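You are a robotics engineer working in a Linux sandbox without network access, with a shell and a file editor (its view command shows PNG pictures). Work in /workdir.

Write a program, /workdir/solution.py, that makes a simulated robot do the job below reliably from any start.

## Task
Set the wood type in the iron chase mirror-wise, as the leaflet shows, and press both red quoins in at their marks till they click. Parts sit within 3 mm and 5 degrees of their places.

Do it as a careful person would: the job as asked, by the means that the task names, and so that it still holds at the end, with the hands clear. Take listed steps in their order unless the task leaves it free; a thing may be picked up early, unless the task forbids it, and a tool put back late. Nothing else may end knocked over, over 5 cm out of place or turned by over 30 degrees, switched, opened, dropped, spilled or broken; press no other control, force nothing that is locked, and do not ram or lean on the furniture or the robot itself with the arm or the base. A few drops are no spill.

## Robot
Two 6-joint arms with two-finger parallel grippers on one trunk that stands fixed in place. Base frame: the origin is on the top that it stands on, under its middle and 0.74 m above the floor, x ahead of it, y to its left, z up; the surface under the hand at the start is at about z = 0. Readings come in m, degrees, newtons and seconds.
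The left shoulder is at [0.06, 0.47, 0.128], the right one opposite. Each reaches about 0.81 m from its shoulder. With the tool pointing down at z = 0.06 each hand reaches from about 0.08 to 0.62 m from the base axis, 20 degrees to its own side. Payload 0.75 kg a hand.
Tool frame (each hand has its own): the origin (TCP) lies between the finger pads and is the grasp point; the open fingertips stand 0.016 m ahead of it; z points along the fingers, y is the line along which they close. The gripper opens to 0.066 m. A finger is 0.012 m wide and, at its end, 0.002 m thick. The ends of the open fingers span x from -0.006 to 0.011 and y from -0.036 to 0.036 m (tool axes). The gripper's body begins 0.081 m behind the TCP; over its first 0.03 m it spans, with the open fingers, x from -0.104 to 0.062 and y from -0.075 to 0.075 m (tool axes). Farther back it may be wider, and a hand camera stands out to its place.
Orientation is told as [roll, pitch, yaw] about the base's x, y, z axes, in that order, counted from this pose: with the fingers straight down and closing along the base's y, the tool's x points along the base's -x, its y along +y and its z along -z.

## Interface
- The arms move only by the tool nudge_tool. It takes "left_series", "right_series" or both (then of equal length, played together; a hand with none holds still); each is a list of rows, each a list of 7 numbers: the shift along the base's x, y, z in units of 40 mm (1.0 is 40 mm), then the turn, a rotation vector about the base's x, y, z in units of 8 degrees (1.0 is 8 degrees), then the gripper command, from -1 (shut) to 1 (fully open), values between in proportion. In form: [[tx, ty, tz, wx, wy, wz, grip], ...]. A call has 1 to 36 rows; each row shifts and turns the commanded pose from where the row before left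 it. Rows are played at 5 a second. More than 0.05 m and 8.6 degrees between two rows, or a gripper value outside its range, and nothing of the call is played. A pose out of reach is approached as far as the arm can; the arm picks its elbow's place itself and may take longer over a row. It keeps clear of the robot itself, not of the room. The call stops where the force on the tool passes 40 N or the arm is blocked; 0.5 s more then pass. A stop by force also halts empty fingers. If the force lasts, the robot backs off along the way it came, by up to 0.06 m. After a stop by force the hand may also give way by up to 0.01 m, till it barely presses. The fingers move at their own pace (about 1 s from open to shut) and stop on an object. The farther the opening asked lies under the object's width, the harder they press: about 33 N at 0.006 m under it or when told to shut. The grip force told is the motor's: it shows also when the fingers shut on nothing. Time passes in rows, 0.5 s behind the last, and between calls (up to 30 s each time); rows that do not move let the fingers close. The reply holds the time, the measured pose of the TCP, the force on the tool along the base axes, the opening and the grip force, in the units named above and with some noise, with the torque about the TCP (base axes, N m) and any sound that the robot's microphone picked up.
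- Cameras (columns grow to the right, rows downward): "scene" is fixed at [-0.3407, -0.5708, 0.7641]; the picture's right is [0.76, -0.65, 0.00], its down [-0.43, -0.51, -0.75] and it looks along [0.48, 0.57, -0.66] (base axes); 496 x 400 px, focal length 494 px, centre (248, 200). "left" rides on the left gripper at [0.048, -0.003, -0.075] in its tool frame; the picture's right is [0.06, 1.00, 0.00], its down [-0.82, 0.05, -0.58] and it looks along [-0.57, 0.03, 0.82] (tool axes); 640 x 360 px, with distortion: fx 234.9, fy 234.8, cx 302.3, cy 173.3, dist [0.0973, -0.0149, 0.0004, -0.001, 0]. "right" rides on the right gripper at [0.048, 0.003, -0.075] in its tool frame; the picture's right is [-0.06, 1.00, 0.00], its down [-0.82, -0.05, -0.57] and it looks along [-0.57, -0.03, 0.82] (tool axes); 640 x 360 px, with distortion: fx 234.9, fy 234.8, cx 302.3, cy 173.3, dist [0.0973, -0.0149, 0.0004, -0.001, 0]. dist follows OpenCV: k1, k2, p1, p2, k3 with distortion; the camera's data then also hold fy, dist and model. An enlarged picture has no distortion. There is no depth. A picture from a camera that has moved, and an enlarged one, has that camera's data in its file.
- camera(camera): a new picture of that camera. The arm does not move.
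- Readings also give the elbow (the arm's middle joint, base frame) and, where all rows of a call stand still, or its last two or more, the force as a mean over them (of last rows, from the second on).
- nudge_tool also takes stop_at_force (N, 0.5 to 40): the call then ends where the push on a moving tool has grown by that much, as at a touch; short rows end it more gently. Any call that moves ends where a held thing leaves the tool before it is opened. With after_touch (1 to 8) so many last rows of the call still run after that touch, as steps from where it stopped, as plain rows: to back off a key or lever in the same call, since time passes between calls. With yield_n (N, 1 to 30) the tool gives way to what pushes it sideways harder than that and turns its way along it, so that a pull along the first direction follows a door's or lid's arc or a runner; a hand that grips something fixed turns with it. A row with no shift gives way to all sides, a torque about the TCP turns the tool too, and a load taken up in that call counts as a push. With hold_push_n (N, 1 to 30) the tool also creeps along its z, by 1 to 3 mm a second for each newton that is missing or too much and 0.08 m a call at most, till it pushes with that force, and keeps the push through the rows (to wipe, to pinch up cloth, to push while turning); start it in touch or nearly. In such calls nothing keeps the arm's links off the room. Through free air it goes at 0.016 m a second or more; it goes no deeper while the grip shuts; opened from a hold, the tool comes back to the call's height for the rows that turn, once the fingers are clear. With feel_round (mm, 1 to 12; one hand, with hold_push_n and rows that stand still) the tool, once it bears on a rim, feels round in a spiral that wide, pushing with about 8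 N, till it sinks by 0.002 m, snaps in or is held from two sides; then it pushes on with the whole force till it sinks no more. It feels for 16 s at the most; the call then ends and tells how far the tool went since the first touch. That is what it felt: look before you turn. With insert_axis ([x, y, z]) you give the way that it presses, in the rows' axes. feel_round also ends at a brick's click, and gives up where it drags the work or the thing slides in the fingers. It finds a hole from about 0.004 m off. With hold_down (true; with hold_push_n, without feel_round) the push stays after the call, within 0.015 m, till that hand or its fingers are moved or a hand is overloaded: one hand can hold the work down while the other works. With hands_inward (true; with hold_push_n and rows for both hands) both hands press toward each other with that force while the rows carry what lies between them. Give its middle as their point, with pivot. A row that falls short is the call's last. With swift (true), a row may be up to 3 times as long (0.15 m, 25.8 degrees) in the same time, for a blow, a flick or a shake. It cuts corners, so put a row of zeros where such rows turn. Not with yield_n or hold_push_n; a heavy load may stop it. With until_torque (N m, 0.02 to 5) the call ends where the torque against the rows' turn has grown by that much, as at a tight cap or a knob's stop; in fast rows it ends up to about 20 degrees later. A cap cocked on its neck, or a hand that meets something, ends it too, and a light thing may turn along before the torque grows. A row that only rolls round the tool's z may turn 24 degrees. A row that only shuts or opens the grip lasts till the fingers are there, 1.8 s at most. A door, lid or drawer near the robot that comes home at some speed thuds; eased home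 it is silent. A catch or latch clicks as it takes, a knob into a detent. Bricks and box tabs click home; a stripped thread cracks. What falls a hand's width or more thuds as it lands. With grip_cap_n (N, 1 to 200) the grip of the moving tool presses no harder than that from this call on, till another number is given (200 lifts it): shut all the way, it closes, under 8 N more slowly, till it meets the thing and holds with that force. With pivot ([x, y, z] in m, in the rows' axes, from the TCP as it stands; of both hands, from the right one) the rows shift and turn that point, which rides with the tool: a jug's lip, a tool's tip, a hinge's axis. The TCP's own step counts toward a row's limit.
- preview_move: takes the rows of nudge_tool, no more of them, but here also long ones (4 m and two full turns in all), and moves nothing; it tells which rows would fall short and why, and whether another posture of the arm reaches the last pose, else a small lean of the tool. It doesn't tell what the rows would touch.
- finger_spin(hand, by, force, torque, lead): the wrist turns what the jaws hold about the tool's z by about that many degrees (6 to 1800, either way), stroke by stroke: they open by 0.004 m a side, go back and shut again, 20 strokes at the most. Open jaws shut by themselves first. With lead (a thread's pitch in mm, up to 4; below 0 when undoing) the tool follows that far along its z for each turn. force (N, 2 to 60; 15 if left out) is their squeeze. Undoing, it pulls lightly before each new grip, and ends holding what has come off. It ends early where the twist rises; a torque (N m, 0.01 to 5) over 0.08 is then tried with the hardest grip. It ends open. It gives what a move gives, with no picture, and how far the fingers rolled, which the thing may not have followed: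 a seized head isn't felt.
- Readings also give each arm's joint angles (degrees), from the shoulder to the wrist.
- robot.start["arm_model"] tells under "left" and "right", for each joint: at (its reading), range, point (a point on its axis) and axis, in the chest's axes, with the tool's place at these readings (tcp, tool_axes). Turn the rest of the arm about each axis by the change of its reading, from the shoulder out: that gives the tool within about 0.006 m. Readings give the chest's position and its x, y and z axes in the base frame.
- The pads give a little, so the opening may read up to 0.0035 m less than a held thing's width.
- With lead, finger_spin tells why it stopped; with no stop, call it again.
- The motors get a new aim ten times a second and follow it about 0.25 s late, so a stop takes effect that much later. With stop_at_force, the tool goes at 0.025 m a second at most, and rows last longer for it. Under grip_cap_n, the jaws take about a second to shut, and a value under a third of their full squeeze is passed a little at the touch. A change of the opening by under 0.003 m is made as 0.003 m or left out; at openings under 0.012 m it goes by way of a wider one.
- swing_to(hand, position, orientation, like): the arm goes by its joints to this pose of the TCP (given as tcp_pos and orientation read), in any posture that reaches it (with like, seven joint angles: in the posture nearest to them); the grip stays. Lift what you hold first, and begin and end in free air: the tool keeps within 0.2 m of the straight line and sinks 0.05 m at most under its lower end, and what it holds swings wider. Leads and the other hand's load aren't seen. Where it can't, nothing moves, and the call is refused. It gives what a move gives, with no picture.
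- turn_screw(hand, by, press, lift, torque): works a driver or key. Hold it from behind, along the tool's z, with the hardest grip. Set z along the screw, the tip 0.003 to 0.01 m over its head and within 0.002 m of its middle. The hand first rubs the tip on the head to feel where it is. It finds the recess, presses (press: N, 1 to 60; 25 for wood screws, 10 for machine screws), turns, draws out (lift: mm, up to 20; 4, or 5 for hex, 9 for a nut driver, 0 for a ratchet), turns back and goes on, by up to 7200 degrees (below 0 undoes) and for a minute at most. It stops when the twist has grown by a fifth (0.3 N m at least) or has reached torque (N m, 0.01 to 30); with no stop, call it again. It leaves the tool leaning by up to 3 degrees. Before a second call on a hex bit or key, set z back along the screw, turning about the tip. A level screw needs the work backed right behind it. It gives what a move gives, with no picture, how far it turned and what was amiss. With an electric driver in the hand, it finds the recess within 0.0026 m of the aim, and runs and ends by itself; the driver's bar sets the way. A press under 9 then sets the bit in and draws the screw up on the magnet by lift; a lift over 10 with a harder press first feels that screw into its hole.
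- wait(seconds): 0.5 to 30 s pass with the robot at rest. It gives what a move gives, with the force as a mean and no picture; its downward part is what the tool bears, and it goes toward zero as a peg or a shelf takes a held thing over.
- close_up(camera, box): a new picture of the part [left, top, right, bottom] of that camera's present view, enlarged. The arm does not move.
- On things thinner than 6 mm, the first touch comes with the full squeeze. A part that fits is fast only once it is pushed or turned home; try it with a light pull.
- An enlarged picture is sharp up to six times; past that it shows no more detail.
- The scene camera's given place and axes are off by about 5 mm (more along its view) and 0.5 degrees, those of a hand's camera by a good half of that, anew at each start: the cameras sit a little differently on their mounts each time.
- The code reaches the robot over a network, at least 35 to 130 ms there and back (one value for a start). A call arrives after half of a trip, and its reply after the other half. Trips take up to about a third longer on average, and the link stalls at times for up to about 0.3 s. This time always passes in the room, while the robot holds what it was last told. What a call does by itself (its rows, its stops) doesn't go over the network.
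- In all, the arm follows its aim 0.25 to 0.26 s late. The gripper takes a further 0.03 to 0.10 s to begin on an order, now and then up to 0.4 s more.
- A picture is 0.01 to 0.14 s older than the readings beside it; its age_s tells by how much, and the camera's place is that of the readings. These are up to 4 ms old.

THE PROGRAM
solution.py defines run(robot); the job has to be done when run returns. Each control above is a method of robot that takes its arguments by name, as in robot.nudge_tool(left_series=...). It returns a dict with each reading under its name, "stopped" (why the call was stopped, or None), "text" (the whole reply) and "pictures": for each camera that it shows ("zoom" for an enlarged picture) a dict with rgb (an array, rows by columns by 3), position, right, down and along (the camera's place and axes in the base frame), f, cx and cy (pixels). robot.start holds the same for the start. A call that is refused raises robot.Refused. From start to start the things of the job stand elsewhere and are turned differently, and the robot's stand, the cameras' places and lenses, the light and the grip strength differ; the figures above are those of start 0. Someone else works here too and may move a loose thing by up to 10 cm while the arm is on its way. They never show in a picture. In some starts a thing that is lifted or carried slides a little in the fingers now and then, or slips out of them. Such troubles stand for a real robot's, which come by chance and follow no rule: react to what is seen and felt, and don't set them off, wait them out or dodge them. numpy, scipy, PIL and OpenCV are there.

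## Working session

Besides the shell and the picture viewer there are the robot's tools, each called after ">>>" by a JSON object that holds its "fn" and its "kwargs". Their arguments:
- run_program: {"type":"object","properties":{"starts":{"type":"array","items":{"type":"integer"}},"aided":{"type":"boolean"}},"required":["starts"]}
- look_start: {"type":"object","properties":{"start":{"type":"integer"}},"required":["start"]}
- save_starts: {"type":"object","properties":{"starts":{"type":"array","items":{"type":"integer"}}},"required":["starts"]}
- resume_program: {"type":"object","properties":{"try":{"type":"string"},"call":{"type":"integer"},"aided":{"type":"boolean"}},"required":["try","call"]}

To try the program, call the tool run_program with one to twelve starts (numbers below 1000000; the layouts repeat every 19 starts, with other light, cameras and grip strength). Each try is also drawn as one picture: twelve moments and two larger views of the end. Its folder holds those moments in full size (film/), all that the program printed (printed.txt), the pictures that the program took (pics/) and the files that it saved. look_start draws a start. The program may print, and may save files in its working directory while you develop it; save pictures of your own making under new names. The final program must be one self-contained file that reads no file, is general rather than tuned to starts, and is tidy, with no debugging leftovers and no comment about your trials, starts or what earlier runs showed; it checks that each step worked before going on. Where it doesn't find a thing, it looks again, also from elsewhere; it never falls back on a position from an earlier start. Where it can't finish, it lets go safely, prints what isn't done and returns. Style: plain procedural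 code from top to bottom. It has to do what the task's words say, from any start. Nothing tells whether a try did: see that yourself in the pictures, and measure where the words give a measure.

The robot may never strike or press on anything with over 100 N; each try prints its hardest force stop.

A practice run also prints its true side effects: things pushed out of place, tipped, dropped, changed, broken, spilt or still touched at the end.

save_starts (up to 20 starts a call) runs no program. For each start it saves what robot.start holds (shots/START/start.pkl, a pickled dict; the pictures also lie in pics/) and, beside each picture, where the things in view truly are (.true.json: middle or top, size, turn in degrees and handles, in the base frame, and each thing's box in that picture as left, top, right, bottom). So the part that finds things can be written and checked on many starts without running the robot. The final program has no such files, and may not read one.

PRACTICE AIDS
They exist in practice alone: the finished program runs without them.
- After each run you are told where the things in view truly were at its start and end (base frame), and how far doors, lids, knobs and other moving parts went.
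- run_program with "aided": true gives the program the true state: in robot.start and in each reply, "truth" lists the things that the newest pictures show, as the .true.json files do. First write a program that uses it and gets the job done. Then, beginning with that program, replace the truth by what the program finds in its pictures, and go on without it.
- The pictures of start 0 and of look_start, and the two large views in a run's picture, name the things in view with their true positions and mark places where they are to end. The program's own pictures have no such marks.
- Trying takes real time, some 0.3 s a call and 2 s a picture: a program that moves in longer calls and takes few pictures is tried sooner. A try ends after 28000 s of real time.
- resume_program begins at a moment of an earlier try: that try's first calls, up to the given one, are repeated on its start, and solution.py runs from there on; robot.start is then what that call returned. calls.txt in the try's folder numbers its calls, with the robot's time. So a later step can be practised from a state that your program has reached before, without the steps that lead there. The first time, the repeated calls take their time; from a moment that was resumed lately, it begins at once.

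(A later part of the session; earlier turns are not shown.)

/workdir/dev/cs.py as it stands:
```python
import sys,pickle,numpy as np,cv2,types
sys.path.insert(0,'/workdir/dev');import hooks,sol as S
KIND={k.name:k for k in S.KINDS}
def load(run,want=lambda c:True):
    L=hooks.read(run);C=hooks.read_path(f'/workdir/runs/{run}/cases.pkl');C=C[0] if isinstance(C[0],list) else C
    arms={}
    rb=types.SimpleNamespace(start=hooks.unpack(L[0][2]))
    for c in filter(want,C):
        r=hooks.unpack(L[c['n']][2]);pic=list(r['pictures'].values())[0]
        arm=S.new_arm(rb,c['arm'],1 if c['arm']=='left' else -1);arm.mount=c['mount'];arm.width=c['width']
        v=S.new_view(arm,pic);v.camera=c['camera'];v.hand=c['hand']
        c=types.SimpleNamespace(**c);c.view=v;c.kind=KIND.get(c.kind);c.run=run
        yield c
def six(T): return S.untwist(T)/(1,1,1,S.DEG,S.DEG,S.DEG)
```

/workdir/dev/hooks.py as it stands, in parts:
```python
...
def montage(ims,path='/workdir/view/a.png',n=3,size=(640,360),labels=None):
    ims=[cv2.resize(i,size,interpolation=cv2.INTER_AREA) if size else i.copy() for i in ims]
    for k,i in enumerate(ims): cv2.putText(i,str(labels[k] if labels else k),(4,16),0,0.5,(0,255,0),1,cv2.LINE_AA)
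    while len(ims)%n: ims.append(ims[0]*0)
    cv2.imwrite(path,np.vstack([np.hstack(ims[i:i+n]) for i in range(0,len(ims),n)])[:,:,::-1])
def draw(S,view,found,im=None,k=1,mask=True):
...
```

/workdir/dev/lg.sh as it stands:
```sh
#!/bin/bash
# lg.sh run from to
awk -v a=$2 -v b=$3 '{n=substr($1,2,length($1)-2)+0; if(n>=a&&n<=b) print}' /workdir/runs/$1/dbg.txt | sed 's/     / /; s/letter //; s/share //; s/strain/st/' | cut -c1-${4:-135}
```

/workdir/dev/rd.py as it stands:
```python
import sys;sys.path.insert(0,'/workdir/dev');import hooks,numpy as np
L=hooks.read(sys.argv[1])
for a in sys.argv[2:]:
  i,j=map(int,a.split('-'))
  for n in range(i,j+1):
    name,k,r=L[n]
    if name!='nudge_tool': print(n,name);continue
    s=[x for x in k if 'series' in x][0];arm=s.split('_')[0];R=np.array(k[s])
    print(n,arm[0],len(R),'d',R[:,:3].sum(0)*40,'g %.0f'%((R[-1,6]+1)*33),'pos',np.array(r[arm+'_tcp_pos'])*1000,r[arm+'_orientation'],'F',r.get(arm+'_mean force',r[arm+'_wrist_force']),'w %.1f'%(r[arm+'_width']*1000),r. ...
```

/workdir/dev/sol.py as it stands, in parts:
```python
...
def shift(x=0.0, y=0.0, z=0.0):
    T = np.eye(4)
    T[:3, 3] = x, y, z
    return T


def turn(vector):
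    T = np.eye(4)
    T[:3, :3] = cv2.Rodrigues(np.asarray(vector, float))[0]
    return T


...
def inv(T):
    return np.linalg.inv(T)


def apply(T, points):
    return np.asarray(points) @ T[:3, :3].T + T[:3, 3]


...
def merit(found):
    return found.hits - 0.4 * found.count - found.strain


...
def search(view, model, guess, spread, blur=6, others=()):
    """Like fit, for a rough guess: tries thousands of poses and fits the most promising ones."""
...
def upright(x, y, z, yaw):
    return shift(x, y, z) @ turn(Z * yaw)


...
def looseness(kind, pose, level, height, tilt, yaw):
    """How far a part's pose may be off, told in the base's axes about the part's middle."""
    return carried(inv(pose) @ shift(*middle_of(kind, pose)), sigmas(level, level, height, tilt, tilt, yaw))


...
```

View /workdir/view/a.png

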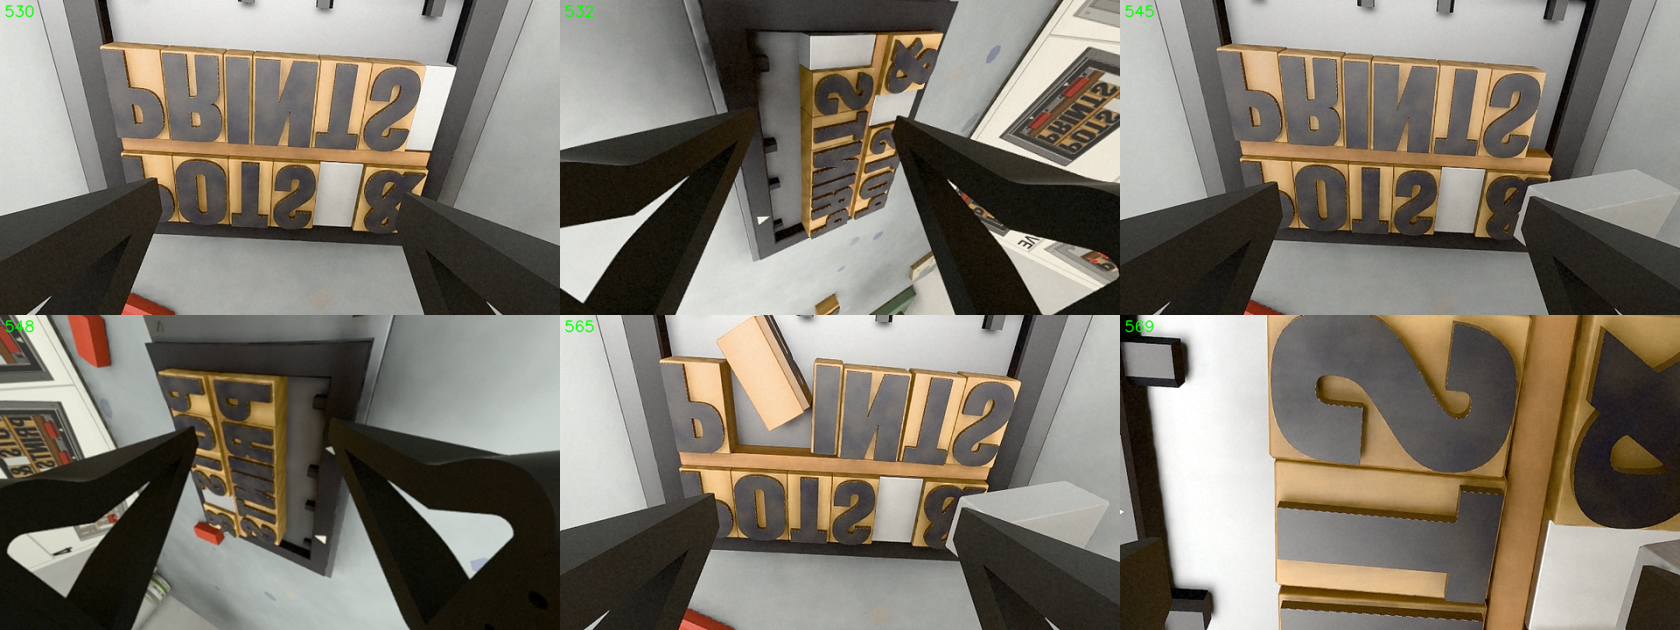

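```bash
cd /workdir/dev; python3 - <<'E'
from cs import *
import itertools
c=list(load('019_start0',lambda c:c['n']==565 and c['what']=='chase'))[0];v=c.view;K=S.NARROW
cov=v.covered.copy()
best=None
for x,z,p in itertools.product((-4,0,4),(-3,2),(20,28,36)):
  for sgn in (1,-1):
    # pose as at the push, carried along with the opening finger
    tips=S.turn(-S.Y*p*S.DEG)@S.shift(x=-2)@S.turn(S.Z*sgn*np.pi/2)
    T=S.inv(S.shift(-21+3,x,5.5+z)@tips)@S.upright(0,0,0,-np.pi/2)
    T=S.shift(y=33*np.sign(T[1,3]))@T
    f=S.search(v,K,v.hand@T,S.looseness(K,v.hand@T,3,3,6,6),6)
    if best is None or S.merit(f)>S.merit(best): best=f
print(best.share,len(best.marks));T=S.inv(v.hand)@best.pose
print(S.apply(S.inv(T),[(5,33*np.sign(T[1,3]),0),(-5,33*np.sign(T[1,3]),0),(0,35*np.sign(T[1,3]),0),(0,(35+4.5)*np.sign(T[1,3]),10)]))
im=hooks.draw(S,v,best,k=3,mask=False);im0=hooks.draw(S,v,None,k=3,mask=False);h,w=im.shape[:2]
hooks.montage([i[int(h*.45):int(h*.9),int(w*.66):] for i in(im0,im)],n=2,size=None)
E
cd ..; python3 dev/rd.py 019_start0 495-495 500-500 505-505 510-510 520-520 552-552; dev/lg.sh 019_start3 280 310 | cut -c1-150
```

```text
0.8561182838705103 118
[[ -6.24 -21.87   2.95]
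 [  3.76 -21.81   3.24]
 [ -1.27 -20.02   3.94]
 [ -1.59 -20.16  14.9 ]]
495 l 8 d [28.03  4.93 -6.48] g 0 pos [234.3  65.3  33. ] [27.3, -3.8, -87.7] F [-13.72, 11.62, 5.56] w 0.0  
500 l 8 d [29.45  5.36 -6.99] g 0 pos [234.3  43.3  32.7] [27.4, -3.9, -87.9] F [-12.53, 9.17, 4.46] w 0.0  
505 l 8 d [29.14  5.21 -7.8 ] g 0 pos [234.5  17.1  31.1] [27.2, -3.8, -87.8] F [-12.64, 13.03, 2.19] w 0.0  
510 l 8 d [32.89  6.46 -8.95] g 0 pos [234.6 -12.6  31.2] [27.5, -4.2, -87.8] F [-12.37, 13.29, 2.15] w 0.0  
520 l 8 d [ 34.92   7.23 -10.08] g 0 pos [235.2 -56.8  31.6] [27.5, -4.0, -87.6] F [-12.86, 16.05, 1.41] w 0.0  
552 r 10 d [ 44.73 -16.11  -4.18] g 0 pos [248.7 -40.3  29.7] [-28.4, 1.1, 90.1] F [-25.4, -6.91, 4.83] w 0.0  
[281] chase  0.67 n 242 st 2.2 | -2.9 0.1 -0.1 0.6 0.1 0.1
[282] place P 0.89 n 273 st 1.4 | 31.8 -71.9 0.4 0.0 -0.2 -89.6
[282] thin reglet 168.9 198.2 0.2 -1.5 -0.4 35.8 left cost 0.0 grip 0.0 0.0 7.5 0.0 0.0 180.0  t 674
[286] identify thin reglet 0.79 n 400 st 1.4 | 170.5 199.0 0.1 -0.6 -0.4 -144.0
[288] second thin reglet 0.63 n 258 st 9.3 | 168.8 197.8 2.3 -0.2 0.6 36.1
[292] grip thin reglet 0.74 n 202 st 1.0 | moved 0.4 0.2 0.1 -0.3 -0.6 0.1 | grip 0.3 0.2 7.3 -1.0 0.4 179.9 w 7.3
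[294] grip thin reglet 0.81 n 195 st 2.7 | moved 3.1 -0.1 0.1 -0.1 1.6 -0.0 | grip 3.4 0.1 7.2 1.6 0.6 179.9 w 7.3
[295] chase  0.86 n 112 st 0.1 | 0.3 0.1 0.0 -0.1 0.0 -0.1
[297] near 6.2 0.5 5.5 -0.1 0.0 0.1
[298] low 6.4 0.3 3.3 -0.0 -0.2 0.1
[299] left -6.2 3.9 7.1 -0.2 -2.9 0.6
[300] down -6.6 3.1 3.1 0.1 -0.5 0.3
[301] down -7.3 2.8 2.3 -0.1 -0.4 0.4
[306] chase  0.75 n 307 st 0.0 | -0.0 0.0 0.1 -0.1 -0.1 -0.0
[307] place thin reglet 0.41 n 257 st 2.9 | -0.7 7.5 0.6 -0.1 -0.3 -90.2
[307] place thin reglet 0.48 n 261 st 0.2 | -9.0 4.8 0.0 -0.0 -0.0 -90.0
[307] !! Trying again: the thin reglet is not where it was set down
```

View /workdir/view/a.png

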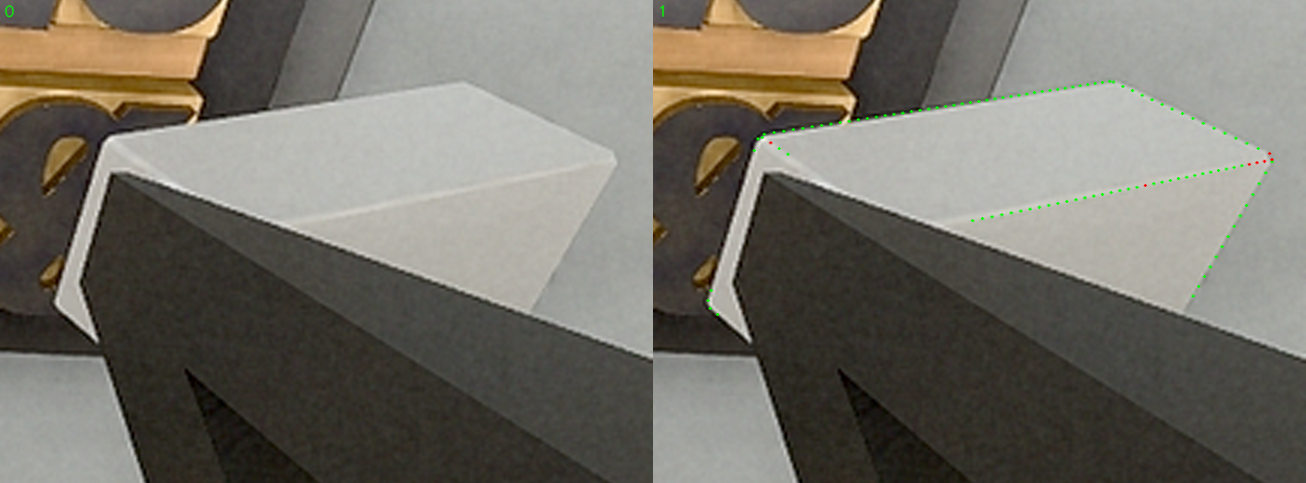

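```bash
cd /workdir && ls && wc -l src/*.py && cat dev/build.sh && cat dev/t4.py && cat src/a_head.py src/b_arm.py
```

```text
__pycache__
dev
pics
runs
shots
solution.py
src
src_v1
start0
view
   73 src/a_head.py
  205 src/b_arm.py
  260 src/c_see.py
  157 src/d_chase.py
  298 src/e_parts.py
  233 src/f_plan.py
  125 src/g_hand.py
  169 src/h_set.py
  162 src/i_run.py
 1682 total
#!/bin/bash
# build.sh [tail file]: joins the sources; with a tail file the result is a development build
cd /workdir; cat src/[a-y]_*.py > dev/sol.py
if [ -n "$1" ]; then cat dev/sol.py $1 > solution.py; else cp dev/sol.py solution.py; fi
python3 -m py_compile solution.py


import sys; sys.path.insert(0,'/workdir/dev')
import hooks, dbg
dbg.attach(globals())
"""Sets the wood type in the chase and locks it with the two quoins.

Lengths are in mm, angles in radians, poses are 4 x 4 matrices in the base frame.
The hand's frame lies between the fingertips: x toward its camera, y along the jaws, z up the fingers.
A part's frame lies in the middle of its foot: y along the side that is gripped, z up.
The chase's frame lies in the middle of its floor: x toward the far wall, y to the left.
"""
from types import SimpleNamespace as Record

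import cv2
import numpy as np
from scipy.spatial.transform import Rotation

DEG = np.pi / 180
X, Y, Z = np.eye(3)


class Trouble(Exception):
    """A step did not work."""


# ---------------------------------------------------------------- poses

def shift(x=0.0, y=0.0, z=0.0):
    T = np.eye(4)
    T[:3, 3] = x, y, z
    return T


def turn(vector):
    T = np.eye(4)
    T[:3, :3] = cv2.Rodrigues(np.asarray(vector, float))[0]
    return T


def twist(step):
    return shift(*step[:3]) @ turn(step[3:])


def untwist(T):
    return np.r_[T[:3, 3], Rotation.from_matrix(T[:3, :3]).as_rotvec()]


def inv(T):
    return np.linalg.inv(T)


def apply(T, points):
    return np.asarray(points) @ T[:3, :3].T + T[:3, 3]


def heading(T):
    """The turn of a pose about the vertical."""
    return np.arctan2(-T[0, 1], T[1, 1])


def apart(A, B):
    """The distance and the angle between two poses."""
    step = untwist(inv(A) @ B)
    return np.linalg.norm(step[:3]), np.linalg.norm(step[3:])


def sigmas(x, y, z, roll, pitch, yaw):
    """How far a pose may be off, given in mm and degrees, as columns of twists."""
    return np.diag([x, y, z, roll * DEG, pitch * DEG, yaw * DEG])


def carried(T, spread):
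    """The twists of one frame as those of another, in which it has the pose T."""
    spin = T[:3, :3] @ spread[3:]
    return np.r_[T[:3, :3] @ spread[:3] + np.cross(T[:3, 3], spin.T).T, spin]


# ---------------------------------------------------------------- the arms

LINKS = ((0, 0, 0), (0, 0, 0), (59.55, 0, 300), (0, 0, 300), (0, 0, 0), (0, 0, 0))
AXES = (Z, Y, Y, Z, Y, Z)
PALM = 199.8                                            # from the wrist to the TCP
TIPS = shift(3.67, 0, 16.35) @ turn(np.pi * X)          # the hand's frame in the tool's
LOWEST = np.array([-172, -100, 28, -172, 8, -172]) * DEG
HIGHEST = np.array([172, 67, 174, 172, 123, 172]) * DEG
STIFFNESS = np.array([43, 265, 227, 78, 37, 10.4]) * 1000       # N mm a radian
OPEN = 66.0

# What keeps a joint off its aim, as first guesses that every move improves: an error in the
# tracked aim (6), friction (6), sag of shoulder and elbow, shoulder friction that grows with load.
LAG = np.r_[np.zeros(6), 0.16, 0.5, 0.38, 0.12, 0.18, 0.17, 0.183, 0.115, 0.088]
LAG_DOUBT = np.r_[8, 8, 8, 1.5, 1.5, 1.5, 0.05, 0.2, 0.1, 0.04, 0.05, 0.05, 0.02, 0.03, 0.02] ** 2
AIM_LOST = np.r_[LAG_DOUBT[:6], np.zeros(9)]
LAG_DRIFT = np.r_[0.15, 0.15, 0.2, 0.02, 0.02, 0.02, np.zeros(9)] ** 2
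AIM_NOISE = np.r_[0.55, 0.55, 0.55, 0.14, 0.14, 0.14] ** 2


def joint_frames(arm, q):
    frames = [shift(*arm.shoulder)]
    for link, axis, angle in zip(LINKS, AXES, q):
        frames.append(frames[-1] @ shift(*link) @ turn(axis * angle))
    return frames[1:]


def tool_at(arm, q):
    return joint_frames(arm, q)[-1] @ shift(z=PALM)


def jacobian(arm, q):
    frames = joint_frames(arm, q)
    axes = np.array([T[:3, :3] @ axis for T, axis in zip(frames, AXES)])
    levers = apply(frames[-1], PALM * Z) - np.array([T[:3, 3] for T in frames])
    return np.r_[np.cross(axes, levers).T, axes.T]


def joints_for(arm, tool):
    """The joint angles that put the tool there, or as near as the arm reaches."""
    wrist = apply(tool, -PALM * Z) - arm.shoulder
    upper, fore = np.linalg.norm(LINKS[2]), np.linalg.norm(LINKS[3])
    kink = np.arctan2(LINKS[2][0], LINKS[2][2])
    bend = np.arccos(np.clip((wrist @ wrist - upper ** 2 - fore ** 2) / (2 * upper * fore), -1, 1))
    waist = np.arctan2(wrist[1], wrist[0])
    lean = (np.arctan2(np.hypot(*wrist[:2]), wrist[2]) - kink
            - np.arctan2(fore * np.sin(bend), upper + fore * np.cos(bend)))
    R = (turn(Z * waist) @ turn(Y * (lean + bend + kink))).T @ tool
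    return np.array([waist, lean, bend + kink, np.arctan2(R[1, 2], R[0, 2]),
                     np.arccos(np.clip(R[2, 2], -1, 1)), np.arctan2(R[2, 1], -R[2, 0])])


def hand_at(arm, q):
    """Where the hand truly is when the joints read q."""
    return tool_at(arm, q + arm.offset) @ TIPS


def joints_to(arm, hand):
    """What the joints read when the hand truly is there."""
    return joints_for(arm, hand @ inv(TIPS)) - arm.offset


def within_reach(arm, hand):
    q = joints_to(arm, hand)
    return bool(np.all((q > LOWEST) & (q < HIGHEST)))


def read_tool(arm, reply):
    T = shift(*np.array(reply[arm.name + '_tcp_pos']) * 1000)
    T[:3, :3] = Rotation.from_euler('xyz', reply[arm.name + '_orientation'], degrees=True).as_matrix()
    return T @ turn(np.pi * Y)


def take_readings(arm, reply):
    arm.q = joints_for(arm, read_tool(arm, reply))
    arm.hand = hand_at(arm, arm.q)
    arm.width = reply[arm.name + '_width'] * 1000


def new_arm(robot, name, side):
    arm = Record(robot=robot, name=name, side=side, shoulder=np.array([60, 470 * side, 128.0]),
                 offset=np.zeros(6), lag=LAG.copy(), doubt=np.diag(LAG_DOUBT),
                 opening=OPEN, force=np.zeros(3), heard='', load=None)
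    take_readings(arm, robot.start)
    arm.aim = read_tool(arm, robot.start)
    arm.told_mount = inv(arm.aim @ TIPS) @ told_camera(robot.start['pictures'][name])
    arm.mount = arm.told_mount
    return arm


def lag_terms(arm, q, way):
    """Degrees by which each joint rests off its aim, for each unit of the entries of LAG."""
    frames = joint_frames(arm, q)
    outward = frames[0][:3, 0]
    elbow, wrist = ((frames[k][:3, 3] - arm.shoulder) @ outward / 1000 for k in (2, 3))
    tilt = 0.67 * frames[5][:3, 2] @ outward
    load = 7.36 * elbow + 11.8 * wrist + tilt
    terms = np.zeros((6, len(LAG)))
    terms[:, :6] = np.linalg.inv(jacobian(arm, q)) @ sigmas(1, 1, 1, 1, 1, 1) / DEG
    terms[:, 6:12] = -np.diag(way)
    terms[1, 12], terms[2, 13], terms[1, 14] = load, 11.8 * (wrist - elbow) + tilt, -way[1] * abs(load)
    return terms


def learn_lag(arm, way):
    """After a move through free air: a Kalman step on the joints that were sliding."""
    sliding = np.abs(way) > 0.9
    terms = lag_terms(arm, arm.q, way)[sliding]
    miss = (arm.q - joints_for(arm, arm.aim))[sliding] / DEG - terms @ arm.lag
    arm.doubt += np.diag(LAG_DRIFT)
    scatter = (terms @ arm.doubt @ terms.T + terms[:, :6] * AIM_NOISE @ terms[:, :6].T
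               + 0.05 ** 2 * np.eye(len(miss)))
    if miss @ np.linalg.solve(scatter, miss) > 45:
        arm.doubt += np.diag(AIM_LOST) / 4
        return
    gain = arm.doubt @ terms.T @ np.linalg.inv(scatter)
    arm.lag += gain @ miss
    arm.doubt -= gain @ terms @ arm.doubt


def rows_for(arm, aims, longest=1):
    rows = []
    for before, aim in zip([arm.aim] + aims, aims):
        step = np.r_[(aim[:3, 3] - before[:3, 3]) / 40, untwist(aim @ inv(before))[3:] / (8 * DEG)]
        count = max(1, int(np.ceil(max(np.linalg.norm(step[:3]), np.linalg.norm(step[3:])) / longest)))
        rows += [[float(v) for v in (*step / count, 2 * arm.opening / OPEN - 1)]] * count
    return rows


def play(arm, aims):
    """Sends the tool's aim through these poses."""
    rows = rows_for(arm, aims)
    arm.aim = aims[-1]
    for first in range(0, len(rows), 36):
        reply = arm.robot.nudge_tool(**{arm.name + '_series': rows[first:first + 36]})
        take_readings(arm, reply)
        arm.heard += reply['text']
        if reply['stopped'] or 'out of reach' in reply['text']:
            arm.aim, arm.force = read_tool(arm, reply), np.zeros(3)
            arm.doubt += np.diag(AIM_LOST)
            raise Trouble('the %s arm was stopped: %s' % (arm.name, reply['stopped'] or 'out of reach'))


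def path(arm, start, goal, speed, effort=0):
    """Joint readings, one a row, on a way that runs evenly in radius, bearing and height."""
    first, last = joints_to(arm, start), joints_to(arm, goal)
    ends = np.array([T[:3, 3] - arm.shoulder for T in (start, goal)])
    polar = np.c_[np.hypot(ends[:, 0], ends[:, 1]), np.arctan2(ends[:, 1], ends[:, 0]), ends[:, 2]]
    length = max(np.linalg.norm(ends[1] - ends[0]), 220 * apart(start, goal)[1], 220 * abs(last[5] - first[5]))
    steps = []
    for t in np.linspace(0, 1, int(max(length / (0.2 * speed), min(effort, 5))) + 2)[1:]:
        radius, bearing, height = polar[0] + t * (polar[1] - polar[0])
        hand = hand_at(arm, first + t * (last - first))
        hand[:3, 3] = arm.shoulder + (radius * np.cos(bearing), radius * np.sin(bearing), height)
        steps.append(joints_to(arm, hand))
    return steps


def give(arm, q, force):
    """How far the joints' aims must lie beyond q for the fingertips to press with this force."""
    lever = (tool_at(arm, q) @ TIPS - tool_at(arm, q))[:3, 3]
    return jacobian(arm, q).T @ np.r_[force, np.cross(lever, force)] / STIFFNESS


def move(arm, goal, speed=150, force=None):
    """Moves the hand there, leading each joint by its friction and sag.

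    With a force (N, base axes), the hand is expected to touch something and presses on it so hard.
    """
    if not within_reach(arm, goal):
        raise Trouble('a place is out of the reach of the %s arm' % arm.name)
    touching = force is not None
    force = np.array(force if touching else (0, 0, 0), float)
    steps = [arm.q] + path(arm, arm.hand, goal, speed, np.linalg.norm(force - arm.force))
    steps = np.array([q + give(arm, q, f) for q, f in zip(steps, np.linspace(arm.force, force, len(steps)))])
    ways = np.tanh(np.diff(steps, axis=0) * min(len(steps) - 1, 4) / (0.08 * DEG))
    way = ways[-1]
    rows = [(steps[0], ways[0])] + list(zip(steps[1:], ways)) + [(steps[-1], way)] * 2
    aims = [tool_at(arm, q - lag_terms(arm, q, w) @ arm.lag * DEG) for q, w in rows]
    eased = tool_at(arm, steps[-1] - lag_terms(arm, steps[-1], way * (1, 0, 0, 1, 1, 1)) @ arm.lag * DEG)
    arm.force = force
    play(arm, aims + [aims[-1] if touching else eased])
    if not touching:
        arm.aim = aims[-1]
        learn_lag(arm, way)
        arm.aim = shift(*eased[:3, 3] + arm.lag[:3]) @ turn(arm.lag[3:6] * DEG) @ shift(*-eased[:3, 3]) @ eased
        arm.lag[:6] = 0


def settle(arm, goal, within=1.2, speed=60):
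    """Moves there through free air, and again while the readings lie too far off."""
    for _ in range(4):
        move(arm, goal, speed)
        distance, angle = apart(arm.hand, goal)
        if distance < within and angle < 0.45 * within * DEG:
            return
    if distance > 4:
        raise Trouble('something is in the way of the %s hand' % arm.name)


def set_jaws(arm, opening):
    arm.opening = min(opening, OPEN)
    play(arm, [arm.aim])
```

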